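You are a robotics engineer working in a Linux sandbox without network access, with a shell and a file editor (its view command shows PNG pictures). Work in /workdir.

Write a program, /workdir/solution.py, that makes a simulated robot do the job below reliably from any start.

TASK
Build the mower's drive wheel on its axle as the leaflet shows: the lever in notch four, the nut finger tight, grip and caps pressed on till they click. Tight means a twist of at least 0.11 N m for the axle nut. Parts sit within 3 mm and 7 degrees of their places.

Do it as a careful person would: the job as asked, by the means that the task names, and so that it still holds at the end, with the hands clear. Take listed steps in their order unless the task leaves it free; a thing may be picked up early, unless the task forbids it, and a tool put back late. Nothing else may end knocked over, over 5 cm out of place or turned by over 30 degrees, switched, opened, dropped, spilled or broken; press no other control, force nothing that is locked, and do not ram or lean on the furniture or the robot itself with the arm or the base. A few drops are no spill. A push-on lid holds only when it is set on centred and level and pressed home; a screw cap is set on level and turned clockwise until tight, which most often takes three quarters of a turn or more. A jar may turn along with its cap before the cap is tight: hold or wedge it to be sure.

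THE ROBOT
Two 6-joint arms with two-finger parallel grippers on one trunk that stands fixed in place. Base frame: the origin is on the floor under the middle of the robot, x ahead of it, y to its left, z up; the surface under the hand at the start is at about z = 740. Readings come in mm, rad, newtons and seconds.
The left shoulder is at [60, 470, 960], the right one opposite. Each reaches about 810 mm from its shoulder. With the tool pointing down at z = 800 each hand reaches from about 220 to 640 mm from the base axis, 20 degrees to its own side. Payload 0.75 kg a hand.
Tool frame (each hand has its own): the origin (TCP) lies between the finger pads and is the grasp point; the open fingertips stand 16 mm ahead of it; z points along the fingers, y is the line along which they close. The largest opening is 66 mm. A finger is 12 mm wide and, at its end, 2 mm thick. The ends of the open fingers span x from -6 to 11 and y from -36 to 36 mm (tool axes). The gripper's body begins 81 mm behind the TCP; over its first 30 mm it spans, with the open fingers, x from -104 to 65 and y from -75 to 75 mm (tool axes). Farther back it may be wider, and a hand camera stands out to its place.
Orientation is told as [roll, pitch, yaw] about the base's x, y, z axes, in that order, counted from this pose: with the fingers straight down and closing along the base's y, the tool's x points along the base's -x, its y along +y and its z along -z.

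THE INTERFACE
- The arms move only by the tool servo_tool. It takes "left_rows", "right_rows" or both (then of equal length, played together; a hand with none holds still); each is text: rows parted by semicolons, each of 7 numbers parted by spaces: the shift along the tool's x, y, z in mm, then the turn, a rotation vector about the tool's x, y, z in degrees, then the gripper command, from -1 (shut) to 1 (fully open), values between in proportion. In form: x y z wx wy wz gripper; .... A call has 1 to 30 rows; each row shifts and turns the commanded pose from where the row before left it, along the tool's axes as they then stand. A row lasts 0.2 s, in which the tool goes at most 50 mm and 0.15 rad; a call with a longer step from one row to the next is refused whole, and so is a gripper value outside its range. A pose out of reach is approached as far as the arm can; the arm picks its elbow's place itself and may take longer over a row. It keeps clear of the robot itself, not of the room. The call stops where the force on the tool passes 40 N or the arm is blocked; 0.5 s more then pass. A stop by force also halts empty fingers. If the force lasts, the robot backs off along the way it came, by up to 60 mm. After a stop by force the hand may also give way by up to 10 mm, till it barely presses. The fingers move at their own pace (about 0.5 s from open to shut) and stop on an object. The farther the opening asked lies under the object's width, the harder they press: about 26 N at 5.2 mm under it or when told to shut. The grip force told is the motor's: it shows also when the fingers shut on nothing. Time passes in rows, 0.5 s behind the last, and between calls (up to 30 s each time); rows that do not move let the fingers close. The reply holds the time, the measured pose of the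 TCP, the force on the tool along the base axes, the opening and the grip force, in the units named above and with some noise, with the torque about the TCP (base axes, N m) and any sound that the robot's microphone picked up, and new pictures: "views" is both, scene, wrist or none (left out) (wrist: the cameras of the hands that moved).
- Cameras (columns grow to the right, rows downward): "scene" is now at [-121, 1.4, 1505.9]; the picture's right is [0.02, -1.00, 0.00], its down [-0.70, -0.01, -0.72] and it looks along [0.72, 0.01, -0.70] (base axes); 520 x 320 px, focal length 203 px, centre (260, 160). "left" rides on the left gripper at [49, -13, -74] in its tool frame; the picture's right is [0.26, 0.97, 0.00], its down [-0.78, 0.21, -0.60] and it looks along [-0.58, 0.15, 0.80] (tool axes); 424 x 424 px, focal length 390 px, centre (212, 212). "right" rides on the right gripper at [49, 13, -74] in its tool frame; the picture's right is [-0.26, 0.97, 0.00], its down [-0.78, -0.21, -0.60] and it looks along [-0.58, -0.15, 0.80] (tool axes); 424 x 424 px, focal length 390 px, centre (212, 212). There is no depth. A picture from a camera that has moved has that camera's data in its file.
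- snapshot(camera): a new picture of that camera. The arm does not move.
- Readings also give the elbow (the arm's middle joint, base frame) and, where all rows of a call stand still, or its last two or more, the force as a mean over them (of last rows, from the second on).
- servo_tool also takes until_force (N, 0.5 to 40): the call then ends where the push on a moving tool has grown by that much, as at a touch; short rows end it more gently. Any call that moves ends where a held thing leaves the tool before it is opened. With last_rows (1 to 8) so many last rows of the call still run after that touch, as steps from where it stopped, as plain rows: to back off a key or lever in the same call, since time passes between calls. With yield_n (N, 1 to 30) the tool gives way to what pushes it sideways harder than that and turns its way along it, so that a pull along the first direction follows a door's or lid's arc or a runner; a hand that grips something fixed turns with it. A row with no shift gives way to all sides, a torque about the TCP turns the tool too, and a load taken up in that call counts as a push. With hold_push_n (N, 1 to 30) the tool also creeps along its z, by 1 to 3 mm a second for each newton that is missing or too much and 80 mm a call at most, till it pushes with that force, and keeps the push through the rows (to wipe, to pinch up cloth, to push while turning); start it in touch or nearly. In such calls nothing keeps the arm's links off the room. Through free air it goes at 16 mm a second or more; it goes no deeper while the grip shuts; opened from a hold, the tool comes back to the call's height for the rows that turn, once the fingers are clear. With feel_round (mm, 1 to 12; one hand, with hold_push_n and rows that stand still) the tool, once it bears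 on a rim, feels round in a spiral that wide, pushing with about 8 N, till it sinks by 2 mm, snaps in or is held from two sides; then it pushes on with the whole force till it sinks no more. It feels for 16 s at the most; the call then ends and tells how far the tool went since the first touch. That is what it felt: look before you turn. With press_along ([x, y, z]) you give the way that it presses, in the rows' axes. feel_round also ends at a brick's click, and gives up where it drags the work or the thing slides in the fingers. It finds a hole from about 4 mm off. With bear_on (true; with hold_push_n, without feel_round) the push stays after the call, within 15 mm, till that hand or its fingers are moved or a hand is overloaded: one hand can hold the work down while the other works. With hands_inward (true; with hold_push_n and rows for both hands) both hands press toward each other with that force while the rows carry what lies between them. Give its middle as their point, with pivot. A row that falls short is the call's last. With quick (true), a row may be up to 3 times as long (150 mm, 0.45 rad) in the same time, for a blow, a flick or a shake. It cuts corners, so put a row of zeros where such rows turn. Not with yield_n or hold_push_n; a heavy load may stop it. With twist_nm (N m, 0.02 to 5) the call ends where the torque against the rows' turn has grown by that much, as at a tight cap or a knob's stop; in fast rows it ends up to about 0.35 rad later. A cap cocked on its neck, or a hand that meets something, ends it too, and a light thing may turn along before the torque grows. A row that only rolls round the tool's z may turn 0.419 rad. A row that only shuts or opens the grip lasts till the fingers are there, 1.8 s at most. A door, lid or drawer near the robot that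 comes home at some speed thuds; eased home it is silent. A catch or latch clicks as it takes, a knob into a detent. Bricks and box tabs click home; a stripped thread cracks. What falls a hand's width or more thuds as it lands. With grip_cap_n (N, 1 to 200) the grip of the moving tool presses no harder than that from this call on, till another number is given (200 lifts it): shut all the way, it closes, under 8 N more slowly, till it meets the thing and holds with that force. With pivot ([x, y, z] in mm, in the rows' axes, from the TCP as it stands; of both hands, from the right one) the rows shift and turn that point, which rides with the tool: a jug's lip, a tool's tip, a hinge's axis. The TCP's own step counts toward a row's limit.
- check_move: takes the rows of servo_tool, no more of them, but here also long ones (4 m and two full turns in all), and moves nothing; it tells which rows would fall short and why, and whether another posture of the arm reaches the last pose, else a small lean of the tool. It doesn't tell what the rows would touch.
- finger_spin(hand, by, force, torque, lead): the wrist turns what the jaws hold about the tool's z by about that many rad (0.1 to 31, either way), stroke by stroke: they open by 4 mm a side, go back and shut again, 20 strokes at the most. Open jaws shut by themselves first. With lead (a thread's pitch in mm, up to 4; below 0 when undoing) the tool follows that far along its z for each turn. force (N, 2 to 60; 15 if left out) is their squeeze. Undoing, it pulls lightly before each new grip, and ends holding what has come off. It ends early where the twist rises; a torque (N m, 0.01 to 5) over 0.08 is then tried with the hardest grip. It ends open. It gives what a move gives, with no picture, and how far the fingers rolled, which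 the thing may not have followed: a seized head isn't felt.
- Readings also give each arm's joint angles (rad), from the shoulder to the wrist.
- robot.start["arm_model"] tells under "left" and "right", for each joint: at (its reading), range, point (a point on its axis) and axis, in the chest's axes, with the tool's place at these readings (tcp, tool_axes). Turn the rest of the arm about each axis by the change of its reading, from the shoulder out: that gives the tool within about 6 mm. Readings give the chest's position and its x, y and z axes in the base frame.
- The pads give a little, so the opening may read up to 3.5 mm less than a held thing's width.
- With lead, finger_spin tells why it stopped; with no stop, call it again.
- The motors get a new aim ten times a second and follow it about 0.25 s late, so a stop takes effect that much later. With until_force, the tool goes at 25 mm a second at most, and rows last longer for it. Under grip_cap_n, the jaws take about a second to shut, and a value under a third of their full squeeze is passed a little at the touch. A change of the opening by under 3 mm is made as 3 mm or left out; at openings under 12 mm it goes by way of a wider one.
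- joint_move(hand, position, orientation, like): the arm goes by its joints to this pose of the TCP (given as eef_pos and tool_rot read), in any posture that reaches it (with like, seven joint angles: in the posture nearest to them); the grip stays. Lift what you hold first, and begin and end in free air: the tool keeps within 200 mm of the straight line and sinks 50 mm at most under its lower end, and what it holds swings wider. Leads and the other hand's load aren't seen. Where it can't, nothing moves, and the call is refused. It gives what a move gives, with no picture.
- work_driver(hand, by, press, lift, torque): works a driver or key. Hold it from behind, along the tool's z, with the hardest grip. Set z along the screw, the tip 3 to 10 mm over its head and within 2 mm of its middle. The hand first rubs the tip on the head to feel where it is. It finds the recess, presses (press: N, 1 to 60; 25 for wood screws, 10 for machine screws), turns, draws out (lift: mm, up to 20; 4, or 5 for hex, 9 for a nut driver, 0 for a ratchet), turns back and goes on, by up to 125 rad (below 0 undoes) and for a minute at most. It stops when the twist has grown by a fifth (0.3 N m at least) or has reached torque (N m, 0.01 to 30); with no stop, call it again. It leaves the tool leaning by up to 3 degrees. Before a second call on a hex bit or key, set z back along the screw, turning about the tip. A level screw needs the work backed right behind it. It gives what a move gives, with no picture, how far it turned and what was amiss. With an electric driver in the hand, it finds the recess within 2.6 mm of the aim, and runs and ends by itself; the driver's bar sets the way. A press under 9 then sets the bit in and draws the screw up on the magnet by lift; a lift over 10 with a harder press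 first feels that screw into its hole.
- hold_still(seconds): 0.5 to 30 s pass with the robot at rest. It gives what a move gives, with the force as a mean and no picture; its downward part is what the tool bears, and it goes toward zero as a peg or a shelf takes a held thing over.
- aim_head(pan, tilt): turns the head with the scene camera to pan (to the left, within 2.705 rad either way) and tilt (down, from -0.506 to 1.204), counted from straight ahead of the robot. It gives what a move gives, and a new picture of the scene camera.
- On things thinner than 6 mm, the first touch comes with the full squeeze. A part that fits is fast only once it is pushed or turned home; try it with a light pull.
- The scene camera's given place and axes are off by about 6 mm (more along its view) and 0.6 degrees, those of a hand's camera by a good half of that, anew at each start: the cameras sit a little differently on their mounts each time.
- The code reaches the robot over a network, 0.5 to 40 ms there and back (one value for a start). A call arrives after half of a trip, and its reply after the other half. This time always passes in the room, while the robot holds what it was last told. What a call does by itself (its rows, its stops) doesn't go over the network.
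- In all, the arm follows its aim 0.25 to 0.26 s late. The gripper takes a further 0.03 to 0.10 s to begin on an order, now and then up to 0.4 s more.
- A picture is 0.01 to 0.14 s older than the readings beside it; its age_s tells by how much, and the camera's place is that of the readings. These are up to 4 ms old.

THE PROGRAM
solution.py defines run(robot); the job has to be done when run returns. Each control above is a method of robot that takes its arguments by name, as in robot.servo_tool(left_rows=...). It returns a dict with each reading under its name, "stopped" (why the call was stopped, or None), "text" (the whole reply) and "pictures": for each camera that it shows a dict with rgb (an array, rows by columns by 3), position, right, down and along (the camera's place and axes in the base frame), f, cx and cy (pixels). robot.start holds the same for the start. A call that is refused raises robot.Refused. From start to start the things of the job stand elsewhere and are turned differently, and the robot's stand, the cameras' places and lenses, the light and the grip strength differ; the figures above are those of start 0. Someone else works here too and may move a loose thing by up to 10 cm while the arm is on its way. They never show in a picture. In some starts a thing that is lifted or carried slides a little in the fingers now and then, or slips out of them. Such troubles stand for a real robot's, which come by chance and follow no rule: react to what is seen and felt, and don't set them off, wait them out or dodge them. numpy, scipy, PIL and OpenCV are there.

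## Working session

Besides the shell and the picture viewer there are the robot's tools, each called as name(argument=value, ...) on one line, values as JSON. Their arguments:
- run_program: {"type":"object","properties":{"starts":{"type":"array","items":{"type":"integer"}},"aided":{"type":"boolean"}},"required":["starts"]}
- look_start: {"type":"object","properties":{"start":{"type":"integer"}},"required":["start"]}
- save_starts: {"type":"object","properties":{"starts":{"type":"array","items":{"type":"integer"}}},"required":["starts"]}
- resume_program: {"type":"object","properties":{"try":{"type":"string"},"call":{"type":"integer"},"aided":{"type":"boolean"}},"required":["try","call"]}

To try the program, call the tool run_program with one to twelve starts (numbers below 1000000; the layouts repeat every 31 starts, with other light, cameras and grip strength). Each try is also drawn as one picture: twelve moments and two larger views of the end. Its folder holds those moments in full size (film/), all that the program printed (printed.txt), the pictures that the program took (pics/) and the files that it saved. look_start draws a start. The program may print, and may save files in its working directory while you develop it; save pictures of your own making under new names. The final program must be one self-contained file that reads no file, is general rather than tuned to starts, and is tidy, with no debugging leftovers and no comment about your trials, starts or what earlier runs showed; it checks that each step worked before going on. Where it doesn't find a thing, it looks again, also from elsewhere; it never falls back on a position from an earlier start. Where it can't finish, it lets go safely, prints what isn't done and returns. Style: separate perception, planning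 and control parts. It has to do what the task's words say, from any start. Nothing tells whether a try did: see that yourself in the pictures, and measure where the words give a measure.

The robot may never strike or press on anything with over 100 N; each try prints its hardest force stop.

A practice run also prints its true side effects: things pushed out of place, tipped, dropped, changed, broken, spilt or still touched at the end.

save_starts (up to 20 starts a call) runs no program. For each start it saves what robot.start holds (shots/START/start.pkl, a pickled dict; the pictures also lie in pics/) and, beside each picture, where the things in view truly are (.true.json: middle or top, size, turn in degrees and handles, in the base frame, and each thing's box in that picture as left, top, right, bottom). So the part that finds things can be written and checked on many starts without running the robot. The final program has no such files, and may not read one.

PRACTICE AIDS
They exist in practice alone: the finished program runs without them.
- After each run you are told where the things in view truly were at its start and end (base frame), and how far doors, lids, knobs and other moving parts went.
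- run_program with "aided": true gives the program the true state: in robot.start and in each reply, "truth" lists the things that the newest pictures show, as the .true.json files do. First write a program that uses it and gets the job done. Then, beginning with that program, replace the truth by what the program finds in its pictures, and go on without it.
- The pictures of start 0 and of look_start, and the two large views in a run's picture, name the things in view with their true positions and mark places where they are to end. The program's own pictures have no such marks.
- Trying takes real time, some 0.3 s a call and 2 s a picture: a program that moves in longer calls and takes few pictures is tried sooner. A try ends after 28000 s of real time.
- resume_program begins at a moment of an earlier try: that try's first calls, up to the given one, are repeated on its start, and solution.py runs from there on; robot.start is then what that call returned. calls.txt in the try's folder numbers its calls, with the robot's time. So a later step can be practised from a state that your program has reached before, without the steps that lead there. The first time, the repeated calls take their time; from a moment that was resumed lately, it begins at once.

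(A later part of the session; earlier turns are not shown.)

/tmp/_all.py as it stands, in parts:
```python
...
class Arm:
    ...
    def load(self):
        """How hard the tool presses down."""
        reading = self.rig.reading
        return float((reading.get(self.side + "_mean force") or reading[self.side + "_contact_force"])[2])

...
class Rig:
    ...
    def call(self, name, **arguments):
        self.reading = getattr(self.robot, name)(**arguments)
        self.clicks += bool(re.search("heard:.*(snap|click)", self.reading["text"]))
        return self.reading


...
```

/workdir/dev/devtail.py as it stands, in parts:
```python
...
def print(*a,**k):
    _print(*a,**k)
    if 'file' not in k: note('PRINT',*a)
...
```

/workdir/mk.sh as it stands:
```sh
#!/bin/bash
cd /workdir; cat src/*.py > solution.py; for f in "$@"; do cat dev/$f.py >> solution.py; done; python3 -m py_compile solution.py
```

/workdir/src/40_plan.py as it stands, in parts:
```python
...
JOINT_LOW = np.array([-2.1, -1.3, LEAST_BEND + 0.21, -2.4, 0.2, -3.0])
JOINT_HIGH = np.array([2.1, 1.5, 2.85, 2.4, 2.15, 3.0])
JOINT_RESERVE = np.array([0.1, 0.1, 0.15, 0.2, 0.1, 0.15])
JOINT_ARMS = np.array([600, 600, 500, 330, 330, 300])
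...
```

```bash
cd /workdir && cat src/70_job.py dev/devtail.py
```

```text
# ====================================================================== control: handling the parts

class Lost(Trouble):
    """A part has to be looked for, beginning at `near`."""

    def __init__(self, message, near):
        super().__init__(message)
        self.near = np.array([near[0], near[1], TABLE])


class Askew(Trouble):
    """A held part has to be put down and taken anew."""


class Hand:
    """An arm while it handles one part."""

    def __init__(self, scout, side, kind):
        self.scout, self.bench, self.rig, self.kind = scout, scout.bench, scout.rig, kind
        self.arm = scout.use(side)
        self.held = None

    @property
    def part_pose(self):
        return self.arm.tool @ self.held

    def grips(self):
        return -5 < self.arm.width - self.kind.width < 3.5

    def check_grip(self):
        if not self.grips():
            where, self.held = self.part_pose[:3, 3], None
            raise Lost(f"the {self.kind.name} is not in the fingers, which stand at {self.arm.width:.0f} mm", where)

    def must(self, done):
        if not done:
            if self.held is not None:
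                self.check_grip()
            raise Trouble(f"the {self.arm.side} arm was stopped: {self.arm.stop}")

    def widest(self, tool):
        """The widest opening that there is room for at a pose."""
        for opening in (OPENING, 56, 46):
            if opening > self.kind.width + 12 and clearance(tool[None], *hand_points(opening), self.bench.obstacles())[0] > 5:
                return opening
        return min(OPENING, self.kind.width + 12)

    def lower(self, goal, over):
        """Brings the fingertips down to a pose from `over` above it, and lines them up on the way."""
        arm, tip = self.arm, np.array([3.15, 0, 16.3])
        self.must(arm.slide(shifted(goal, over * UP), 8))
        if over > 14:
            self.must(arm.slide(shifted(goal, 7 * UP), 4))
        arm.line_up(tip, carry(goal, tip), 1.0)
        for _ in range(3):
            self.must(arm.dip(tip, carry(goal, tip)[2]))
            note("    lower", offset(arm.tool, goal)[:3], arm.load)  #D
            if abs(carry(arm.tool, tip)[2] - carry(goal, tip)[2]) < 1.0 or arm.load > 6:
                break

    def take(self, T, tool):
        """Shuts the fingers, with the tool at this pose, on a part that lies at T."""
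        arm, kind = self.arm, self.kind
        lowest = carry(tool, hand_points(kind.width)[0])[:, 2].min()
        arm.set_opening(kind.width + 2 * FINGER_GAP)
        self.lower(shifted(tool, max(0, TABLE + 0.1 - lowest) * UP), max(8, min(25, kind.height - kind.low + 5)))
        arm.set_opening(0)
        self.held = inverse(arm.tool) @ T
        note("  shut", kind.name, arm.width, "off", offset(self.held, inverse(tool) @ T) * (1, 1, 1, 57, 57, 57))  #D
        self.held[1, 3] -= carry(self.held, (kind.at, 0, kind.low))[1]

    def pick(self, part, move):
        arm = self.arm
        hover = shifted(part.pose @ move.frame @ move.grasp, 40 * UP)
        arm.opening = self.widest(hover)
        self.scout.travel(arm, arm.linkage.joints(hover), picture=True)
        if not self.bench.confirm(part, arm.view(), 22):
            self.bench.remove(part)
            raise Lost(f"the {self.kind.name} is not where it was", part.middle)
        part.failed_grasps.append((arm.side, hover[:3, :3]))
        self.take(part.pose @ move.frame, part.pose @ move.frame @ move.grasp)
        self.bench.remove(part, taken=self.grips())
        self.check_grip()
        self.must(arm.slide(shifted(arm.tool, 7 * UP), 3, free=False))
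        self.must(arm.slide(shifted(arm.tool, 30 * UP), 8, picture=True))
        self.look()

    def look(self):
        """Sees how the part sits in the fingers now."""
        self.check_grip()
        view = self.arm.view()
        fit = fit_held(view, self.kind, view.tool @ self.held, [(FIXTURE, self.bench.fixture.pose)])
        note("  held", round(fit.support, 2), fit.count, self.arm.width, offset(inverse(view.tool) @ fit.pose, self.held) * (1, 1, 1, 57, 57, 57))  #D
        show(view, [(self.kind.shape, fit.pose), (FIXTURE, self.bench.fixture.pose)])  #D
        if fit.support > 0.35:
            self.held = inverse(view.tool) @ fit.pose
        return view

    def bring(self, target, lift):
        """Carries the part to `lift` above the target; returns the target as it is turned to suit the arm."""
        for _ in range(3):
            turned = best_turn(self.arm.linkage, self.kind, target, self.held, self.bench.obstacles(), lift)
            if turned is None:
                raise Askew(f"the {self.kind.name} sits askew in the fingers")
            before = self.held
            try:
                self.scout.travel(self.arm, self.arm.linkage.joints(shifted(turned, lift * UP) @ inverse(self.held)),
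                                  held_points(self.kind, self.held), picture=True)
            finally:
                self.check_grip()
            view = self.look()
            change = offset(self.held, before)
            if norm(change[:3]) < 4 and angle_between(self.held[:3, 2], before[:3, 2]) < 0.07:
                break
        if not self.kind.keyed:
            turned = turned @ pose(R=turn_z(rotvec(turned[:3, :3].T @ self.part_pose[:3, :3])[2]))
        return turned, view

    def release(self):
        self.arm.relax()
        self.arm.set_opening(self.kind.width + 8)
        self.held = None

    def rise(self, by):
        self.must(self.arm.slide(shifted(self.arm.tool, by * UP), 8))

    def set_down(self, target, rest):
        """Puts the part on the table, to be taken anew."""
        arm = self.arm
        goal = self.bring(target, 25)[0] @ inverse(self.held)
        self.must(arm.slide(shifted(goal, 5 * UP), 6))
        self.must(arm.slide(shifted(goal, -1.5 * UP), 2.5, free=False))
        place = self.part_pose
        self.release()
        self.rise(40)
        arm.opening = self.widest(arm.tool)
        arm.play([], 2, picture=True)
        part = Part(rest, place if rest.frame[2, 2] > 0.5 else pose(
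            carry(place, (0, 0, self.kind.height / 2)), turn_z(math.atan2(place[1, 2], place[0, 2]))))
        self.bench.parts.append(part)
        if not self.bench.confirm(part, arm.view(), 22):
            self.bench.remove(part)
            raise Lost(f"the {self.kind.name} is not where it was put", part.middle)


class Fitter(Hand):
    """An arm while it builds in the part of one step. Heights count from the table."""

    def __init__(self, scout, side, step):
        super().__init__(scout, side, step.kind)
        self.step, self.seat = step, None

    @property
    def height(self):
        return self.part_pose[2, 3] - TABLE

    @property
    def home(self):
        return self.step.seat[2, 3]

    def tool_for(self, height, turn=0.0):
        """The tool's pose with the part on its shaft's axis at this height."""
        return shifted(self.seat @ pose(R=turn_z(turn)), (height - self.home) * UP) @ inverse(self.held)

    def report(self, tag):  #D
        note("  " + tag, round(self.height, 1), offset(self.part_pose, self.seat) * (1, 1, 1, 57, 57, 57), np.array(self.rig.reading[self.arm.side + "_contact_force"]), self.arm.width, self.rig.reading["clock"])  #D
        peek(self)  #D

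    def approach(self):
        """Brings the part over its shaft."""
        bench, step = self.bench, self.step
        seat, view = self.bring(bench.fixture.pose @ bench.seat(step), step.depth + 18)
        fixture = bench.sight_fixture(view, [(self.kind.shape, view.tool @ self.held)])
        self.seat = pose(carry(fixture, bench.seat(step)[:3, 3]), seat[:3, :3])
        self.must(self.arm.slide(self.tool_for(step.ledges[0] + 9), 4))

    def pass_ledge(self, ledge):
        arm, free = self.arm, ledge == self.step.ledges[0]
        turn = (lambda: wrap(heading(self.seat) - heading(self.part_pose))) if self.kind.keyed else None
        for attempt in range(5):
            if self.height < ledge - 1.8:
                return
            if attempt:
                self.must(arm.slide(self.tool_for(ledge + 7), 4, free=False, picture=True))
                self.look()
            self.must(arm.slide(self.tool_for(ledge + 3.5), 4, free=free))
            arm.line_up(self.held[:3, 3], (*self.seat[:2, 3], TABLE + ledge), 0.6, turn, rounds=6 if free else 2)
            self.must(arm.dip(self.held[:3, 3], TABLE + ledge - 4, free=False))
            self.report("dipped %d" % ledge)  #D
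            if self.height > ledge - 1.8:
                arm.feel(2.5 + 0.5 * attempt)
                self.report("felt")  #D
                self.check_grip()
        if self.height > ledge - 1.8:
            raise Askew(f"the {self.kind.name} does not go onto its shaft")

    def wiggle(self, height, angle):
        """Turns the part to and fro while it bears lightly on its way down to this height."""
        start = self.height
        turns = angle * np.sin(np.linspace(0, 1.5 * TURN, 25)[1:]) * np.linspace(1, 0.6, 24)
        heights = np.interp(range(24), (0, 3, 23), (start, height, height))
        self.must(self.arm.follow(self.arm.linkage.joints(np.array(list(map(self.tool_for, heights, turns)))), free=False))
        self.report("wiggled")  #D

    def thread(self):
        """Takes the part down its shaft, as far as it goes without force."""
        arm, step = self.arm, self.step
        for ledge in step.ledges:
            self.pass_ledge(ledge)
        if step.key:
            if self.height > step.key + 2:
                self.must(arm.slide(self.tool_for(step.key + 1), 4, free=False))
            self.wiggle(max(self.home, min(self.height, step.key) - 2.5), 0.05)
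        goal, stalls = self.home + step.short, 0
        while self.height > goal + 0.5 and stalls < 2:
            before = self.height
            if stalls and not self.kind.keyed:
                self.wiggle(max(goal - 1.5, before - 6), 0.15)
            else:
                self.must(arm.slide(self.tool_for(max(goal - 1.5, before - 8)), 3, free=False))
                self.report("down")  #D
            stalls = stalls + 1 if self.height > before - 2.5 else 0

    def tamp(self, height):
        """Presses the part, which stands at this height, home with the fingertips on its top.

        The grip sits beyond the plate's edge, so it is pressed toward the axle too, lest the lever tips.
        """
        arm, step, clicks = self.arm, self.step, self.rig.clicks
        inward = unit((self.bench.fixture.pose - self.seat)[:3, 3] * (1, 1, 0)) * (self.kind is GRIP)
        tip, above = fingertip(-math.asin(arm.tool[2, 0]))
        top = np.r_[self.seat[:2, 3], TABLE + height + self.kind.height + above] + 2 * inward
        self.must(arm.slide(pose(top + 7 * UP, arm.tool[:3, :3]) @ pose(-tip), 5))
        self.must(arm.slide(pose(top + 3.5 * UP, arm.tool[:3, :3]) @ pose(-tip), 3))
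        arm.line_up(tip, top, 0.8)
        arm.set_opening(step.tamp)
        for _ in range(12):
            before = carry(arm.tool, tip)[2]
            self.must(arm.slide(pose((*top[:2], before - 6), arm.tool[:3, :3]) @ pose(-tip), 3, free=False))
            note("  tamp", carry(arm.tool, tip) - top, arm.load, arm.width)  #D
            if arm.load > 4.5 or carry(arm.tool, tip)[2] > before - 1.5:
                break
        arm.press(tip, 32, lambda: self.rig.clicks > clicks, 0.4 * inward - UP)
        arm.relax()
        note("  tamped", carry(arm.tool, tip)[2] - above - self.kind.height - TABLE, self.home)  #D
        if step.tamp:
            arm.set_opening(step.tamp + 8)

    def fit_on(self):
        arm, step, clicks = self.arm, self.step, self.rig.clicks
        self.approach()
        self.thread()
        if self.kind is WHEEL:
            arm.press(self.held[:3, 3], 25, lambda: False)
        height = self.height
        self.release()
        if step.tamp is not None and (self.rig.clicks == clicks if step.clicks else height > self.home + 0.7):
            self.tamp(height)
        lowest = carry(arm.tool, hand_points(arm.opening)[0])[:, 2].min() - TABLE
        self.rise(max(step.ledges[0], self.home + self.kind.height) + 12 - lowest)


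# ====================================================================== the job

def plan(scout, step, parts, keep_off=()):
    linkages = [arm.linkage for arm in scout.rig.arms.values()]
    plans = [(part, next_move(linkages, scout.bench, part, step, keep_off)) for part in parts]
    plans = [(part, move) for part, move in plans if move]
    if not plans:
        raise Trouble(f"no way to take the {step.kind.name}")
    part, move = min(plans, key=lambda plan: plan[1].cost)
    note(step.kind.name, move.side, "cost", round(move.cost, 1), "lean", np.degrees(math.asin(move.grasp[2, 0])).round(), "via", None if move.rest is None else move.target[:3, 3])  #D
    return part, move


def clear_way(scout, step):
    """Moves aside the parts that this step would cover or hem in."""
    bench, linkages = scout.bench, [arm.linkage for arm in scout.rig.arms.values()]
    coming = [bulk.placed(bench.fixture.pose @ bench.seat(step)) for bulk in step.kind.bulk]
    for part in list(bench.parts):
        if part.kind is not step.kind and in_the_way(linkages, bench, part, coming):
            later = next(later for later in STEPS if later.kind is part.kind and later not in bench.built)
            move = plan(scout, later, [part], coming)[1]
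            hand = Hand(scout, move.side, move.hold)
            hand.pick(part, move)
            hand.set_down(move.target, move.rest)


def build(scout, step):
    bench = scout.bench
    for _ in range(8):
        try:
            clear_way(scout, step)
            part, move = plan(scout, step, [part for part in bench.parts if part.kind is step.kind])
            hand = Hand(scout, move.side, move.hold) if move.rest else Fitter(scout, move.side, step)
            hand.pick(part, move)
            if move.rest:
                hand.set_down(move.target, move.rest)
                continue
            hand.fit_on()
            found = scout.inspect(step)
            bench.built[step] = bench.seat(step) if found is None else found
            return
        except Lost as lost:
            print(lost)
            arm = scout.rig.arms[scout.busy]
            arm.set_opening(max(arm.width, arm.opening) + 8)
            scout.hunt(near=lost.near)
    raise Trouble(f"the {step.kind.name} is not on")


def run(robot):
    scout = resumed(robot)
    if not scout:
        scout = Scout(Rig(robot))
        scout.find_fixture()
        scout.hunt(scout.calibrate("left") + scout.calibrate("right"))
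    for step in STEPS[:LAST]:
        if step not in scout.bench.built:
            checkpoint(scout, step.kind.name)
            build(scout, step)
    checkpoint(scout)
    scout.use(None)


import pickle as _pk, traceback as _tb, os as _os
np.set_printoptions(precision=1,suppress=True,linewidth=200)
LOG=[];MOVES=[];PUSHES=[];PEEK=False;LAST=99;_N=[0,0];_OUT=open('notes.txt','w')
def note(*a): print('%4d'%_N[0],*a,file=_OUT,flush=True)
def show(view,things):
    im=cv2.resize((255*(view.rgb[...,::-1]/255.)**.75).astype('u1'),None,fx=1.5,fy=1.5,interpolation=cv2.INTER_CUBIC)
    for (sh,T),col in zip(things,[(255,255,0),(255,0,255),(0,255,0)]):
        for u,v in view.project(carry(T,visible_edges(view,sh,T,[t for t in things if t[0] is not sh],pitch=5)[0]))*1.5: im[int(v-.5):int(v+1.5),int(u-.5):int(u+1.5)]=col
    im=im[::-1,::-1].copy();cv2.putText(im,str(_N[0]),(5,25),0,.9,(0,255,255),2);_os.makedirs('show',exist_ok=True);_N[1]+=1;cv2.imwrite('show/%04d_%03d.jpg'%tuple(_N),im)
class Spy:
    def __init__(s,robot): s._r=robot;s.start=robot.start;s.Refused=robot.Refused;LOG.append(('start',{},robot.start))
    def __getattr__(s,name):
        f=getattr(s._r,name)
        def g(**kw):
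            r=f(**kw);_N[0]+=1;LOG.append((name,kw,{k:v for k,v in r.items() if k!='pictures'}))
            if r['stopped']: note('STOP',r['stopped'].split('):')[-1].split(';')[0][:90])
            for l in r['text'].split('\n'):
                if 'sound' in l or 'click' in l or 'heard' in l: note('SOUND',l)
            return r
        return g
def savelog(): _pk.dump(LOG,open('log.pkl','wb'));_pk.dump(MOVES,open('moves.pkl','wb'));_pk.dump([p[:3]+({k:v for k,v in p[3].items() if k!='pictures'},)+p[4:] for p in PUSHES],open('pushes.pkl','wb'))
_run=run
_print=print
def print(*a,**k):
    _print(*a,**k)
    if 'file' not in k: note('PRINT',*a)
def run(robot):
    try: _run(Spy(robot))
    except Exception as e: note(_tb.format_exc()[-900:]);_print(repr(e)[:200])
    savelog()

RESUME=None
def _named():
    d={k:v for k,v in globals().items() if isinstance(v,Kind)}
    for k,v in list(d.items()): d['up'+k]=upright(v);d['side'+k]=on_side(v)
    d.update({'step%d'%i:s for i,s in enumerate(STEPS)});d.update({'laid%d'%i:s for i,s in enumerate(LAID_OUT)})
    d.update({'cls'+k:v for k,v in globals().items() if isinstance(v,type) and v.__module__==Kind.__module__})
    return d
import types as _ty
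def _rebuild(name): 
    c=globals()[name];return c.__new__(c)
def _enc(o,memo,ids):
    if id(o) in ids: return ('@',ids[id(o)])
    if isinstance(o,Spy): return ('@','robot')
    if id(o) in memo: return ('#',id(o))
    if type(o).__module__==Kind.__module__ and hasattr(o,'__dict__'):
        memo[id(o)]=None;memo[id(o)]=(type(o).__name__,{k:_enc(v,memo,ids) for k,v in o.__dict__.items() if k not in('edge_maps','openness')});return ('#',id(o))
    if isinstance(o,dict): return ('d',[(_enc(k,memo,ids),_enc(v,memo,ids)) for k,v in o.items()])
    if isinstance(o,(list,tuple,set)): return (type(o).__name__,[_enc(v,memo,ids) for v in o])
    return ('v',o)
def checkpoint(scout,tag=''):
    memo={};root=_enc(scout,memo,{id(v):k for k,v in _named().items()})
    _pk.dump((root,memo),open('state_%d.pkl'%_N[0],'wb'));note('CHECKPOINT',tag)
def restore(path,robot):
    root,memo=_pk.load(open(path,'rb'));names=_named();names['robot']=robot
    objs={i:_rebuild(c) for i,(c,_) in memo.items()}
    def dec(e):
        t,v=e
        if t=='@': return names[v]
        if t=='#': return objs[v]
        if t=='d': return {dec(a):dec(b) for a,b in v}
        if t=='v': return v
        return {'list':list,'tuple':tuple,'set':set}[t](dec(x) for x in v)
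    for i,(c,d) in memo.items(): objs[i].__dict__.update({k:dec(v) for k,v in d.items()})
    return dec(root)
def resumed(robot):
    if not RESUME: return None
    _N[0]=RESUME[1];s=restore('/workdir/runs/%s/state_%d.pkl'%RESUME,robot)
    for side in HANDS: note('resume',side,np.array(robot.start[side+'_eef_pos'])-s.rig.reading[side+'_eef_pos'])
    s.rig.reading=robot.start;return s
def truth(rig,*names):
    for t in rig.reading.get('truth',[]):
        if any(n in str(t.get('name')) for n in names): note('   TRUTH',t['centre'],t['yaw'],t['tilt'],t['foot_top_z'][0]-740)
def peek(hand):
    if not PEEK: return
    keep=hand.rig.reading;r=hand.rig.call('snapshot',camera=hand.arm.side)
    T=hand.part_pose;ts=[t for t in r.get('truth',[]) if t['name']==hand.kind.name]
    if ts:
        t=min(ts,key=lambda t:norm(np.array(t['centre'])-T[:3,3]));note('      true',t['foot_top_z'][0]-740,'tilt',t['tilt'],'yaw',t['yaw'])
    v=hand.arm.view();show(v,[(hand.kind.shape,T)]);hand.rig.reading=keep
```

```bash
cd /workdir && cat src/60_scout.py src/35_bench.py src/25_calib.py; cat dev/t4.py dev/chk.py
```

```text
# ====================================================================== control: looking round

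class Scout:
    """Moves the cameras to find the fixture and the parts, and keeps the arms off each other."""

    def __init__(self, rig):
        self.rig, self.bench, self.busy = rig, None, None
        self.surveyed = False

    def obstacles(self, without=None):
        """Till the table has been searched, any spot of it may hold something as high as the axle."""
        unknown = [] if self.surveyed else [Block(oblong(0, 900, -900, 900), TABLE + AXLE_TOP)]
        return unknown + (self.bench.obstacles(without) if self.bench else [])

    def travel(self, arm, goal, load=np.zeros((0, 3)), picture=False):
        points, room = hand_points(max(arm.opening, arm.width))
        way = route(arm.linkage, arm.joints, goal, np.vstack([points, load]), np.r_[room, np.full(len(load), 3.0)],
                    self.obstacles(), step=30 if len(load) else 40)
        if not arm.follow(way, picture=picture):
            raise Trouble(f"the {arm.side} arm was stopped on its way: {arm.stop}")

    def park(self, arm):
        self.travel(arm, arm.linkage.joints(pose(arm.linkage.shoulder + (200, 0, 10), tool_axes(0))))
        self.busy = None

    def use(self, side):
        """The arm of that side, with the other one out of its way."""
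        if self.busy not in (None, side):
            self.park(self.rig.arms[self.busy])
        self.busy = side
        return self.rig.arms.get(side)

    def look_from(self, side, q):
        arm = self.use(side)
        if arm.opening < OPENING and clearance(arm.tool[None], *hand_points(OPENING), self.obstacles())[0] < 3:
            self.travel(arm, q)
        arm.opening = OPENING
        self.travel(arm, q, picture=True)
        return arm.view()

    def look_at(self, target, slant=0.7, other_than=()):
        """A close view of a point, about `slant` off plumb, from none of the places given."""
        options = []
        for side, arm in self.rig.arms.items():
            q, slants, distances = viewpoints(arm.gauge, target, (150, 185, 220), self.obstacles())
            costs = (3 * abs(slants - slant) + distances / 150 + 0.5 * strain(q) + (side != self.busy)
                     + abs((q - arm.joints) * JOINT_ARMS).max(1) / 400 * (side == self.busy))
            for eye in other_than:
                costs += 3 * (np.linalg.norm((arm.linkage.tool(q) @ arm.gauge.mount)[:, :3, 3] - eye, axis=1) < 110)
            options += [(costs.min(), side, q[np.argmin(costs)])] if len(q) else []
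        if not options:
            raise Trouble("no camera can be brought to look at the work")
        return self.look_from(*min(options, key=lambda option: option[0])[1:])

    def inspect(self, step):
        """Where a part has come to sit, in the fixture's frame; None if it doesn't show on its shaft."""
        bench, eyes, best = self.bench, [], (DOUBTFUL, None)
        seat = bench.seat(step)
        spot = (95, 0, LEVER_THICKNESS) if step.kind is LEVER else (0, 0, step.kind.height)
        for _ in range(3):
            view = self.look_at(carry(bench.fixture.pose @ seat, spot), other_than=eyes)
            eyes.append(view.eye)
            fixture = bench.sight_fixture(view, [(step.kind.shape, bench.fixture.pose @ seat)])
            fit = fit_built(view, step.kind, fixture @ seat, step.depth + 2, bench.bodies())
            note("  built", step.kind.name, round(fit.support, 2), fit.count, offset(fit.pose, fixture @ seat) * (1, 1, 1, 57, 57, 57))  #D
            show(view, [(step.kind.shape, fit.pose), (FIXTURE, fixture)])  #D
            truth(self.rig, step.kind.name)  #D
            if fit.support > best[0]:
                best = fit.support, inverse(fixture) @ fit.pose
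            if best[0] > SURE:
                break
        return best[1]

    def find_fixture(self):
        for arm in self.rig.arms.values():
            arm.sync()
            self.park(arm)
        for pan, tilt in ((0, 0.85), (0.3, 0.7), (-0.3, 0.7), (0, 1.05)):
            found = spot_fixture(View(self.rig.call("aim_head", pan=pan, tilt=tilt)["pictures"]["scene"]))
            if found is not None:
                self.bench = Bench([arm.gauge for arm in self.rig.arms.values()], found)
                return
        raise Trouble("the fixture with the axle is nowhere to be seen")

    def calibrate(self, side):
        """Learns an arm's errors from pictures of the fixture, taken in postures that differ widely."""
        gauge, bench, views = self.rig.arms[side].gauge, self.bench, []
        q, slant, distance = viewpoints(gauge, carry(bench.fixture.pose, (15, 0, 30)), (240, 280, 320), self.obstacles())
        first = q[np.argmin(slant + 0.2 * strain(q) + 0.3 * abs(q[:, 5]) - distance / 100)]
        for count in (8, 5):
            for posture in spread_out(q[slant < max(0.95, slant.min() + 0.3)], first, count):
                view = self.look_from(side, posture)
                fit = fit_fixture(view, bench.fixture.pose, 90 if not views else 45 if len(views) < 4 else 16)
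                note("  fixture", side, round(fit.support, 2), offset(fit.pose, bench.fixture.pose)[:3])  #D
                if fit.support > 0.55:
                    bench.survey.add(view, bench.fixture, fit, 200)
                    bench.survey.solve()
                    views.append(view)
            if len(views) >= 7:
                return views
            first = q[np.argmin(slant + 0.5 * abs(abs(q[:, 5]) - 0.8))]
        raise Trouble(f"the {side} hand's camera does not make out the fixture")

    def hunt(self, views=(), near=None, in_hand=None):
        """Searches the table for the parts that are not located; `near` is where to begin."""
        bench = self.bench
        wanted = bench.missing(in_hand)
        rests = [rest for rest in LAID_OUT if rest.kind in wanted] if near is None else ways_to_lie(wanted)
        taken = bench.obstacles()
        worth = np.ones(len(bench.cells)) if near is None else 1 / (1 + (np.linalg.norm(bench.cells - near, axis=1) / 70) ** 4)
        plan = SearchPlan([arm.gauge for arm in self.rig.arms.values()], bench.cells, worth, self.obstacles())
        finds, views, chosen = [], list(views), []
        for _ in range(45):
            if views:
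                view = views.pop()
                view.place()
                if plan.gain(view) < 0.02 * worth.sum():
                    continue
            else:
                choice = plan.next_view(self.busy, self.rig.arms[self.busy or "left"].joints)
                if choice is None:
                    break
                view = self.look_from(*choice)
            plan.tick_off(view)
            bench.note_table(view)
            finds += search(view, rests)
            chosen = best_finds(finds, wanted, taken)
            note("  hunt", len(chosen), "of", len(wanted), "left", plan.left())  #D
            if len(chosen) == len(wanted) and min(find.score for find in chosen) > (SURE if plan.round == 0 else DOUBTFUL):
                break
        for find in chosen:
            part = bench.admit(find, finds)
            note("  found", part.kind.name, round(find.score, 2), part.middle, round(math.degrees(heading(part.mark.pose))))  #D
        bench.survey.solve(3)
        self.surveyed = True


# ====================================================================== perception: what is where

class Part:
    """A loose part."""

    def __init__(self, rest, T):
        self.kind, self.rest = rest.kind, rest
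        self.mark = Mark(pose((*T[:2, 3], TABLE), turn_z(heading(T))))
        self.failed_grasps = []

    @property
    def pose(self):
        return self.mark.pose @ self.rest.frame

    @property
    def lying(self):
        return bool(self.rest.frame[2, 2] < 0.5)

    @property
    def middle(self):
        return carry(self.mark.pose, (0, 0, self.rest.level))

    @property
    def bulk(self):
        return [bulk.placed(self.mark.pose) for bulk in self.rest.bulk]


class Bench:
    """The fixture with what is built on it, the loose parts, and the stretch of table known to be there."""

    CELL = 20.0

    def __init__(self, gauges, fixture):
        self.survey = Survey(gauges)
        self.fixture = Mark(fixture, weights(15, 15, 0.1, 0.0005, 0.0005, 0.1))
        self.parts, self.stands, self.built = [], [], {}
        x, y = grid(np.arange(-210, 291, self.CELL), np.arange(-520, 521, self.CELL))
        cells = fixture[:3, 3] + np.c_[x, y, 0 * x]
        self.cells = cells[np.min([bulk.gaps(cells) for bulk in self.obstacles()], axis=0) > 0]
        self.is_table = np.zeros(len(self.cells), bool)

    def obstacles(self, without=None):
        frame = self.fixture.pose
        bulks = OWN_STAND + [bulk.placed(frame) for bulk in FIXTURE_BULK + SURROUNDINGS]
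        bulks += [bulk.placed(frame @ T) for step, T in self.built.items() for bulk in step.kind.bulk]
        return bulks + [bulk for part in self.parts + self.stands if part is not without for bulk in part.bulk]

    def assembly(self, without=None):
        """The built parts as bodies that may hide something."""
        return [(step.kind.shape, self.fixture.pose @ T) for step, T in self.built.items() if step is not without]

    def bodies(self, without=None):
        return [(FIXTURE, self.fixture.pose), *self.assembly(),
                *((part.rest.shape, part.mark.pose) for part in self.parts if part is not without
                  and part.kind.height > 30)]

    def missing(self, in_hand=None):
        kinds = [step.kind for step in STEPS if step not in self.built]
        for kind in [part.kind for part in self.parts] + ([in_hand] if in_hand else []):
            if kind in kinds:
                kinds.remove(kind)
        return kinds

    def seat(self, step):
        """A step's seat in the fixture's frame; the grip goes where the lever has truly come to lie."""
        if step.kind is GRIP:
            return pose((*carry(self.built[STEPS[0]], (LEVER_POST, 0, 0))[:2], step.seat[2, 3]))
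        return step.seat

    def sight_fixture(self, view, in_hand):
        """The fixture's pose as this picture has it, which also refines the calibration."""
        fit = fit_edges(view, FIXTURE, self.fixture.pose, weights(0.5, 0.5, 0.3, 0.002, 0.002, 0.003),
                        bodies=self.assembly() + in_hand, reaches=(5, 3, 2, 1.5))
        note("  fixture", round(fit.support, 2), fit.count, offset(fit.pose, self.fixture.pose) * (1, 1, 1, 57, 57, 57))  #D
        return fit.pose if fit.support > 0.5 and fit.count > 60 else self.fixture.pose

    def note_table(self, view):
        self.is_table |= shows_table(view, self.cells)[0] & in_good_sight(view.camera, view, self.cells)

    def note(self, part, find):
        self.survey.add(find.view, part.mark, find.fit, min(80, 2 * part.kind.radius))

    def admit(self, find, others=()):
        part = Part(find.rest, find.fit.pose)
        self.parts.append(part)
        for other in {find, *others}:
            gap = offset(other.fit.pose, find.fit.pose)
            if other.rest is find.rest and norm(gap[:3]) < 5 and (abs(gap[5]) < 0.1 or not find.rest.period):
                self.note(part, other)
        self.is_table |= np.min([bulk.gaps(self.cells) for bulk in part.bulk], axis=0) < self.CELL
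        return part

    def remove(self, part, taken=False):
        self.parts.remove(part)
        if part.rest.stays and taken:
            self.stands.append(part)

    def confirm(self, part, view, reach=8):
        """Whether the picture shows the part where it was; if so, the picture refines its place."""
        find = examine(view, part.rest, part.mark.pose, reach, self.bodies(part), least_share=0.2)
        note('  confirm', round(find.fit.support, 2), round(find.score, 2), offset(find.fit.pose, part.mark.pose)[:3])  #D
        show(view, [(part.rest.shape, find.fit.pose)])  #D
        if find.score < DOUBTFUL + 0.05:
            return False
        self.note(part, find)
        self.survey.solve()
        return True


def in_good_sight(camera, view, cells):
    """Which cells of the table a camera at this pose shows well, if its fingers stand as in `view`."""
    local = carry(inverse(camera), cells)
    depth, away = np.maximum(local[:, 2], 1), np.linalg.norm(local, axis=1)
    open_by = sample(view.openness, local[:, :2] / depth[:, None] * view.focal + view.centre)
    return (open_by > 18 * view.focal / depth) & (away < 430) & (camera[2, 3] - TABLE > 0.64 * away)


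def fit_held(view, kind, expected, bodies=()):
    """The pose of a part in the fingers; it may have slid, or tipped about the line on which they close."""
    frame = block_diag(*[view.tool[:3, :3]] * 2)
    prior = frame @ weights(1.2, 0.6, 1.2, 0.015, 0.03, 0.015) @ frame.T
    pivot = view.tool @ pose((3, 0, 14))
    own_turn = np.r_[0, 0, 0, expected[:3, 2]]
    if kind.period and kind is not NUT:
        prior -= 0.98 * np.outer(prior @ own_turn, prior @ own_turn) / (own_turn @ prior @ own_turn)
    best = fit_edges(view, kind.shape, expected, prior, bodies=bodies, reaches=(8, 5, 3, 2, 1.5))
    if best.support < SURE:
        for tip in np.radians([0, -8, 8, -18, 18, -30, 30]):
            start = seek(view, kind.shape, pivot @ pose(R=turn_y(tip)) @ inverse(pivot) @ expected, 30, bodies)
            fit = fit_edges(view, kind.shape, start, prior / 9, bodies=bodies)
            if fit.support > best.support + 0.04:
                best = fit
    return best


def fit_built(view, kind, seat, highest, bodies):
    """The pose of a part that is on its shaft, anywhere from its seat up to `highest` above it."""
    prior = weights(0.4, 0.4, 3, 0.03, 0.03, 0.1)
    turns = np.arange(4) * kind.period / 4 if kind.period and not kind.keyed else [0.0]
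    best = Fit(seat)
    for rise in np.arange(0, highest + 1, 2.0):
        for turn in turns:
            fit = fit_edges(view, kind.shape, shifted(seat, rise * UP) @ pose(R=turn_z(turn)), prior, bodies=bodies,
                            reaches=(4, 2.5, 1.5))
            if fit.support > best.support + 0.02:
                best = fit
        if best.support > SURE + 0.08:
            break
    return best


# ====================================================================== perception: calibration

ON_TABLE = weights(30, 30, 0.25, 0.002, 0.002, 0.4)


class Gauge:
    """Turns one arm's readings into true poses, by the errors of its joints and of its camera's mount."""

    SPREAD = np.r_[0.02, 0.015, 0.02, 0.04, 0.04, 0.04, 4, 4, 4, 0.006, 0.006, 0.006]

    def __init__(self, linkage, tool, picture):
        self.linkage, self.picture = linkage, picture
        self.given_mount = inverse(tool) @ camera_pose(picture)
        self.errors = np.zeros(12)

    @property
    def trim(self):
        return self.errors[:6]

    @property
    def mount(self):
        return nudged(self.given_mount, self.errors[6:])

    def tool(self, read):
        return self.linkage.tool(read + self.trim)

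    def open_hand(self):
        """A view that tells what the open fingers hide."""
        return HandView(self.picture, self, np.zeros(6), OPENING)

    def rates(self, read, point):
        """How a point seen by the camera shifts and turns with each error."""
        tool = self.tool(read)
        axes, lever = tool[:3, :3], point - (tool @ self.mount)[:3, 3]
        by_mount = np.block([[axes, np.cross(axes.T, lever).T], [np.zeros((3, 3)), axes]])
        return np.hstack([self.linkage.rates(read + self.trim, point), by_mount])


class HandView(View):
    """A picture of a hand's camera, placed by that arm's gauge."""

    def __init__(self, picture, gauge, read, opening):
        super().__init__(picture)
        self.gauge, self.read, self.opening = gauge, read, opening
        self.place()

    def place(self):
        self.tool = self.gauge.tool(self.read)
        self.camera = self.tool @ self.gauge.mount
        self.screens = [(finger_shape(self.opening), self.tool)]

    @cached_property
    def openness(self):
        """For each pixel, how many pixels it is from the fingers and the picture's border."""
        mask = np.pad(np.ones(self.size[::-1] - 2, np.uint8), 1)
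        for finger in self.screens[0][0].solids:
            corners = self.project(carry(self.tool, finger.corners)).astype(np.int32)
            cv2.fillConvexPoly(mask, cv2.convexHull(corners), 0)
        return cv2.distanceTransform(mask, cv2.DIST_L2, 3)


class Mark:
    """The pose of something that stands still; `prior` weighs its offset from where it was first taken to be."""

    def __init__(self, T, prior=ON_TABLE):
        self.pose = self.expected = T
        self.prior = prior


def softened(view, fit, size):
    """A fit's weight, allowing for what is unknown of the arm's pose and of the shape, which is `size` across."""
    ray = fit.pose[:3, 3] - view.eye
    doubt = np.diag(np.r_[np.full(3, 0.2), np.full(3, 0.001 + 0.4 / size)] ** 2)
    doubt[:3, :3] += np.outer(ray, ray) * (0.2 / size) ** 2
    return fit.weight @ np.linalg.inv(np.eye(6) + doubt @ fit.weight)


class Survey:
    """Finds the errors of both arms and the poses of all marks together, from every sighting so far."""

    def __init__(self, gauges):
        self.gauges, self.sightings = list(gauges), []

    def add(self, view, mark, fit, size):
        self.sightings.append((view.gauge, view.read, mark, inverse(view.camera) @ fit.unbiased,
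                               softened(view, fit, size)))

    def forget(self, mark):
        self.sightings = [sighting for sighting in self.sightings if sighting[2] is not mark]

    def solve(self, rounds=2):
        marks = list(dict.fromkeys(sighting[2] for sighting in self.sightings))
        first = dict(zip(self.gauges, range(0, 24, 12))) | {mark: 24 + 6 * i for i, mark in enumerate(marks)}
        prior = block_diag(*[weights(*Gauge.SPREAD)] * 2, *(mark.prior for mark in marks))
        for _ in range(rounds):
            drift = np.concatenate([gauge.errors for gauge in self.gauges]
                                   + [offset(mark.pose, mark.expected) for mark in marks])
            terms = []
            for gauge, read, mark, seen, weight in self.sightings:
                T = gauge.tool(read) @ gauge.mount @ seen
                columns = np.r_[first[gauge] + np.arange(12), first[mark] + np.arange(6)]
                terms.append((columns, np.hstack([gauge.rates(read, T[:3, 3]), -np.eye(6)]),
                              offset(T, mark.pose), weight))
            step = self.robust_step(terms, prior, drift)
            for gauge in self.gauges:
                gauge.errors = gauge.errors + step[first[gauge]:first[gauge] + 12]
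            for mark in marks:
                mark.pose = nudged(mark.pose, step[first[mark]:first[mark] + 6])

    @staticmethod
    def robust_step(terms, prior, drift):
        trust = np.ones(len(terms))
        for _ in range(4):
            normal, pull = prior.copy(), prior @ drift
            for share, (columns, rates, miss, weight) in zip(trust, terms):
                normal[np.ix_(columns, columns)] += share * rates.T @ weight @ rates
                pull[columns] += share * rates.T @ weight @ miss
            step = -np.linalg.solve(normal, pull)
            left = [(miss + rates @ step[columns], weight) for columns, rates, miss, weight in terms]
            trust = np.array([1 / (1 + miss @ weight @ miss / 12) for miss, weight in left])
        return step
exec(open('/workdir/dev/chk.py').read())
for d in sorted(glob.glob('/workdir/runs/%s_start*'%sys.argv[1])):
    run=d.split('/')[-1];sc=state(run);b=sc.bench;lk=[a.linkage for a in sc.rig.arms.values()];out=[];t0=time.time()
    for p in b.parts: p.failed_grasps=[]
    for i,step in enumerate(STEPS):
        coming=[k.placed(b.fixture.pose@b.seat(step)) for k in step.kind.bulk]
        for p in list(b.parts):
            if p.kind is not step.kind and in_the_way(lk,b,p,coming):
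                m=next_move(lk,b,p,next(l for l in STEPS if l.kind is p.kind and l not in b.built),coming);out.append('[%s %s]'%(p.kind.name,m and round(m.cost)))
                if m: b.remove(p,True);b.parts.append(Part(m.rest,m.target@inverse(m.rest.frame)))
        parts=[p for p in b.parts if p.kind is step.kind];txt=''
        for k in range(4):
            plans=[(p,next_move(lk,b,p,step)) for p in parts];plans=[x for x in plans if x[1]]
            if not plans: txt+='NONE';p=parts[0];break
            p,m=min(plans,key=lambda x:x[1].cost)
            txt+='%s%d'%(m.side[0],abs(np.degrees(math.asin(m.grasp[2,0]))))+('' if k else '(%.0f)'%m.cost if m.cost>2 else '')
            if m.rest is None: break
            b.remove(p,True);T=m.target@inverse(m.rest.frame);p=Part(m.rest,T);b.parts.append(p);parts=[p];txt+='>'
        b.remove(p,True);b.built[step]=b.seat(step);out.append(txt)
    print(run[4:],' '.join(out),'%.0fs'%(time.time()-t0),flush=True)
import sys;sys.path.insert(0,'/workdir/dev')
from lib import *
load();os.chdir('/tmp');exec(open('/workdir/dev/devtail.py').read())
def state(run,n=None):
    fs=sorted(glob.glob('/workdir/runs/%s/state_*.pkl'%run),key=lambda f:int(f.split('_')[-1][:-4]))
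    return restore(fs[0] if n is None else '/workdir/runs/%s/state_%d.pkl'%(run,n),None)
```

```bash
cd /workdir && sed -i 's/JOINT_HIGH = np.array(\[2.1, 1.5,/JOINT_HIGH = np.array([2.1, 1.19,/; s/JOINT_RESERVE = np.array(\[0.1, 0.1,/JOINT_RESERVE = np.array([0.1, 0.05,/' src/40_plan.py && grep -n "^JOINT_" src/40_plan.py && ./mk.sh devtail opt && nproc && time python3 dev/t4.py 017
```

```text
6:JOINT_LOW = np.array([-2.1, -1.3, LEAST_BEND + 0.21, -2.4, 0.2, -3.0])
7:JOINT_HIGH = np.array([2.1, 1.19, 2.85, 2.4, 2.15, 3.0])
8:JOINT_RESERVE = np.array([0.1, 0.05, 0.15, 0.2, 0.1, 0.15])
9:JOINT_ARMS = np.array([600, 600, 500, 330, 330, 300])
2
start0 r0 r15 r7 r59(4) l15 r15 l15 r15 r15 l15 l15 l15 l15 r0 5s
start1 r7 l0 r7 r82(8)>r44 l15 r15 l15 r15 r15 l15 l29 l15 l15 r7 7s
start10 r0 r15 r7 r60(9)>r44 r7 r15 l45(4) r15 r15 l44(4) r22 l44(4) l7(5)>r7 r22 7s
start17 r15(7)>r37 r7(5)>l22 r37(3) l52(4) l22 r7(5)>l22 l29 r7(5)>l22 r7(5)>l22 l29 l22 l22 l29 NONE 19s
start2 l22(6)>r0 l22 r7 r82(8)>r44 r7 r15 l29 r15 r15 l29 r22 l22 l29 r22 15s
start20 r7 r7 r0 r52(3) r7 r7 l7(4)>r7 r7 r22 l15(7)>r37 r7 l7(4)>r7 r7 r7 8s
start4 r7 r7 r7 r59(5) r22 r7 l37(2) r7 r7 l37(2) l37(2) l37(2) l37(2) r7 4s
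start5 r15(5)>r0 r15 r7 r82(7)>r44 l22 r7 r22 r7 r15 l29 l37 l22 l22 r22 17s
start6 r7 r15 r7 r59(4) r22 r15 r7 r7 r7 [hub cap 4] l29 l29 l29 r7 r7 8s
start7 r7(5)>r15 r29 r22 r52(3) l22 r29 l22 r29 r29 l22 l22 l22 l22 r22 8s
start8 r15(5)>r0 r7 r7 r67(9)>r44 r7 r7 l29 r7 r7 l29 l22 l22 r7 r7 16s
start9 r7 r22 r7 r44(3) r22 r7 r7 r22 r7 l29 l29 l29 r7 l29 5s
real	1m59.728s
user	1m57.076s
sys	0m2.799s
```

run_program(starts=[0,3,6,9], aided=true)

```text
start 0: the program ran to its end; ended at 228 s after 65 calls; force stops 0; side effects: wh lever is still touched; picture: runs/019_start0/film.png
truly, at the start (base frame, mm): height lever middle [540.0, -368.0, 753.0], turned -75.0 degrees; dust shield middle [549.0, -151.0, 747.0], turned -151.0 degrees; pinion gear middle [296.0, -416.0, 747.0], turned 118.0 degrees; ball bearing middle [277.0, 214.0, 744.0], turned 83.0 degrees; ball bearing middle [226.0, 68.0, 744.0], turned 42.0 degrees; spacer sleeve middle [342.0, 323.0, 750.0], turned 62.0 degrees; drive wheel middle [502.0, 235.0, 763.0], turned 79.0 degrees; lever grip middle [437.0, -221.0, 751.0], turned -98.0 degrees; pinion cap middle [301.0, -250.0, 744.0], turned 27.0 degrees; hub cap middle [324.0, -156.0, 758.0], turned -170.0 degrees
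truly, at the end (base frame, mm): height lever middle [381.0, -77.0, 844.0], turned -106.0 degrees; dust shield middle [549.0, -151.0, 747.0], turned -151.0 degrees; pinion gear middle [296.0, -416.0, 747.0], turned 118.0 degrees; ball bearing middle [277.0, 214.0, 744.0], turned 83.0 degrees; ball bearing middle [226.0, 68.0, 744.0], turned 42.0 degrees; drive wheel middle [502.0, 235.0, 763.0], turned 79.0 degrees; lever grip middle [437.0, -221.0, 751.0], turned -98.0 degrees; hub cap middle [324.0, -156.0, 758.0], turned -170.0 degrees; leaflet middle [752.0, -24.0, 873.0], turned -92.0 degrees
KeyError('right_tool_rot')

start 3: the program ran to its end; ended at 174 s after 53 calls; force stops 0; side effects: wh lever is still touched; picture: runs/019_start3/film.png
truly, at the start (base frame, mm): bronze bushing middle [458.0, -300.0, 748.0], turned -77.0 degrees; height lever middle [402.0, -586.0, 753.0], turned 28.0 degrees; dust shield middle [572.0, -351.0, 747.0], turned -67.0 degrees; pinion gear middle [358.0, -471.0, 747.0], turned -13.0 degrees; ball bearing middle [407.0, 55.0, 744.0], turned 113.0 degrees; drive wheel middle [574.0, 174.0, 763.0], turned -175.0 degrees; steel washer middle [300.0, 205.0, 755.0], turned -90.0 degrees; lever grip middle [459.0, -446.0, 751.0], turned 49.0 degrees; axle nut middle [391.0, 99.0, 745.0], turned 167.0 degrees; hub cap middle [594.0, -205.0, 758.0], turned 138.0 degrees; leaflet middle [806.0, -153.0, 873.0], turned -90.0 degrees
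truly, at the end (base frame, mm): height lever middle [431.0, -227.0, 844.0], turned -106.0 degrees; dust shield middle [572.0, -351.0, 747.0], turned -67.0 degrees; pinion gear middle [358.0, -471.0, 747.0], turned -13.0 degrees; ball bearing middle [329.0, -269.0, 744.0], turned -112.0 degrees; drive wheel middle [574.0, 174.0, 763.0], turned -175.0 degrees; hub cap middle [594.0, -205.0, 758.0], turned 138.0 degrees; leaflet middle [806.0, -153.0, 873.0], turned -90.0 degrees
KeyError('right_tool_rot')

start 6: the program ran to its end; ended at 205 s after 58 calls; force stops 0; side effects: wh lever is still touched; picture: runs/019_start6/film.png
truly, at the start (base frame, mm): height lever middle [497.0, -496.0, 753.0], turned -87.0 degrees; dust shield middle [374.0, -333.0, 747.0], turned 70.0 degrees; bronze washer middle [255.0, -400.0, 755.0], turned -90.0 degrees; pinion gear middle [428.0, -592.0, 747.0], turned -58.0 degrees; ball bearing middle [585.0, -97.0, 744.0], turned -113.0 degrees; ball bearing middle [234.0, 105.0, 744.0], turned 121.0 degrees; spacer sleeve middle [399.0, 16.0, 750.0], turned 153.0 degrees; drive wheel middle [492.0, 206.0, 763.0], turned 144.0 degrees; lever grip middle [492.0, -330.0, 751.0], turned -167.0 degrees; pinion cap middle [274.0, -448.0, 744.0], turned 39.0 degrees; hub cap middle [511.0, -101.0, 758.0], turned -88.0 degrees
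truly, at the end (base frame, mm): height lever middle [382.0, -178.0, 846.0], turned -106.0 degrees; dust shield middle [374.0, -333.0, 747.0], turned 70.0 degrees; pinion gear middle [428.0, -592.0, 747.0], turned -58.0 degrees; ball bearing middle [234.0, 105.0, 744.0], turned 121.0 degrees; drive wheel middle [492.0, 206.0, 763.0], turned 144.0 degrees; lever grip middle [492.0, -330.0, 751.0], turned -167.0 degrees; hub cap middle [511.0, -101.0, 758.0], turned -88.0 degrees; leaflet middle [760.0, -208.0, 873.0], turned -90.0 degrees
KeyError('right_tool_rot')

start 9: the program ran to its end; ended at 211 s after 61 calls; force stops 0; side effects: wh lever is still touched; picture: runs/019_start9/film.png
truly, at the start (base frame, mm): bronze bushing middle [628.0, -286.0, 748.0], turned 112.0 degrees; height lever middle [300.0, -212.0, 753.0], turned 125.0 degrees; dust shield middle [450.0, -339.0, 747.0], turned -99.0 degrees; pinion gear middle [234.0, -458.0, 747.0], turned 78.0 degrees; ball bearing middle [238.0, -74.0, 744.0], turned -42.0 degrees; ball bearing middle [404.0, 329.0, 744.0], turned -19.0 degrees; drive wheel middle [422.0, 164.0, 763.0], turned -80.0 degrees; steel washer middle [250.0, 255.0, 755.0], turned -90.0 degrees; lever grip middle [448.0, -472.0, 751.0], turned -54.0 degrees; pinion cap middle [479.0, -241.0, 744.0], turned 78.0 degrees; hub cap middle [507.0, 3.0, 758.0], turned 140.0 degrees
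truly, at the end (base frame, mm): height lever middle [380.0, -176.0, 848.0], turned -107.0 degrees; dust shield middle [450.0, -339.0, 747.0], turned -99.0 degrees; bronze washer middle [255.0, -400.0, 755.0], turned -90.0 degrees; pinion gear middle [234.0, -458.0, 747.0], turned 78.0 degrees; ball bearing middle [238.0, -74.0, 744.0], turned -42.0 degrees; ball bearing middle [404.0, 329.0, 744.0], turned -19.0 degrees; drive wheel middle [422.0, 164.0, 763.0], turned -80.0 degrees; lever grip middle [448.0, -472.0, 751.0], turned -54.0 degrees; hub cap middle [507.0, 3.0, 758.0], turned 140.0 degrees; leaflet middle [760.0, -203.0, 873.0], turned -90.0 degrees
KeyError('right_tool_rot')
```

```bash
cd /workdir && cat nt; tail -25 runs/019_start3/notes.txt; python3 - <<'E'
import pickle
L=pickle.load(open('/workdir/runs/019_start3/log.pkl','rb'))
print(L[-1][0],L[-1][2].keys()); print(L[-1][2]['text'][:600])
print(L[-2][2]['text'])
E
```

```text
#!/bin/bash
grep -v "line up\|  hunt\|fixture [lr]\|  found\|confirm\|  fixture\|^  File\|^    \^\|~~" /workdir/runs/$1/notes.txt | sed 's/  */ /g; s/\([0-9]\.[0-9]\)[0-9][0-9][0-9]*/\1/g' | cut -c1-150
  51     line up [-0.2 -0.2] 0.0365372995433213
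  52   dipped 95 90.5 [-0.4 -0.7 72.4 -0.3  0.3 -0. ] [-1.8 -2.   0.2] 17.2 173.8
  53 report
    peek(self)  #D
    ~~~~^^^^^^
  File "solution.py", line 2291, in peek
    T=hand.part_pose;ts=[t for t in r.get('truth',[]) if t['name']==hand.kind.name]
      ^^^^^^^^^^^^^^
  File "solution.py", line 1914, in part_pose
    return self.arm.tool @ self.held
           ^^^^^^^^^^^^^
  File "solution.py", line 1583, in tool
    return self.linkage.tool(self.joints)
                             ^^^^^^^^^^^
  File "solution.py", line 1579, in joints
    return self.read_joints + self.gauge.trim
           ^^^^^^^^^^^^^^^^
  File "solution.py", line 1575, in read_joints
    return self.linkage.joints(read_pose(self.rig.reading, self.side))
                               ~~~~~~~~~^^^^^^^^^^^^^^^^^^^^^^^^^^^^^
  File "solution.py", line 1547, in read_pose
    roll, pitch, yaw = reading[side + "_tool_rot"]
                       ~~~~~~~^^^^^^^^^^^^^^^^^^^^
KeyError: 'right_tool_rot'

snapshot dict_keys(['stopped', 'text', 'taken', 'truth'])
taken
clock: 173.8
left_eef_pos: [251.8, 459.5, 971.7]
left_tool_rot: [-0.082, 0.022, 0.087]
left_contact_force: [0.5, -0.2, -0.3]
left_wrist_torque: [-0.04, 0.0, 0.0]
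left_gripper_width: 65.9
left_grasp_force: 0.0
left_joint angles: [-0.031, -0.508, 0.0, 2.351, 0.086, 1.319, 0.035]
left_elbow: [-33.9, 466.8, 1251.2]
right_eef_pos: [445.4, -186.2, 848.5]
right_tool_rot: [0.021, 0.002, 1.262]
right_contact_force: [-1.8, -2.0, 0.2]
right_wrist_torque: [-0.02, 0.0, 0.0]
right_gripper_width: 17.2
right_grasp_force: 28.1
right_joint angles: [0.628, 0.571, 0.0, 1.457, 0.017, 1.129, -0.642]
right_elbow: [232.0, -345.1, 1179.9]
right joints allow a turn about the tool's z of: [3.665, -2.269]
chest position: [0.1, 0.1, 959.8]
chest axes: [[1.0, 0.0, 0.0], [0.0, 1.0, 0.0], [0.0, 0.0, 1.0]]
head pan, tilt: [0.0, 0.852]
```

```bash
cd /workdir && python3 - <<'E'
s=open('dev/devtail.py').read()
s=s.replace("keep=hand.rig.reading;r=hand.rig.call('snapshot',camera=hand.arm.side)\n","keep=hand.rig.reading;r=hand.rig.call('snapshot',camera=hand.arm.side);hand.rig.reading={**keep,'pictures':r['pictures']}\n")
open('dev/devtail.py','w').write(s)
E
./mk.sh devtail opt
```

```text
(no output)
```

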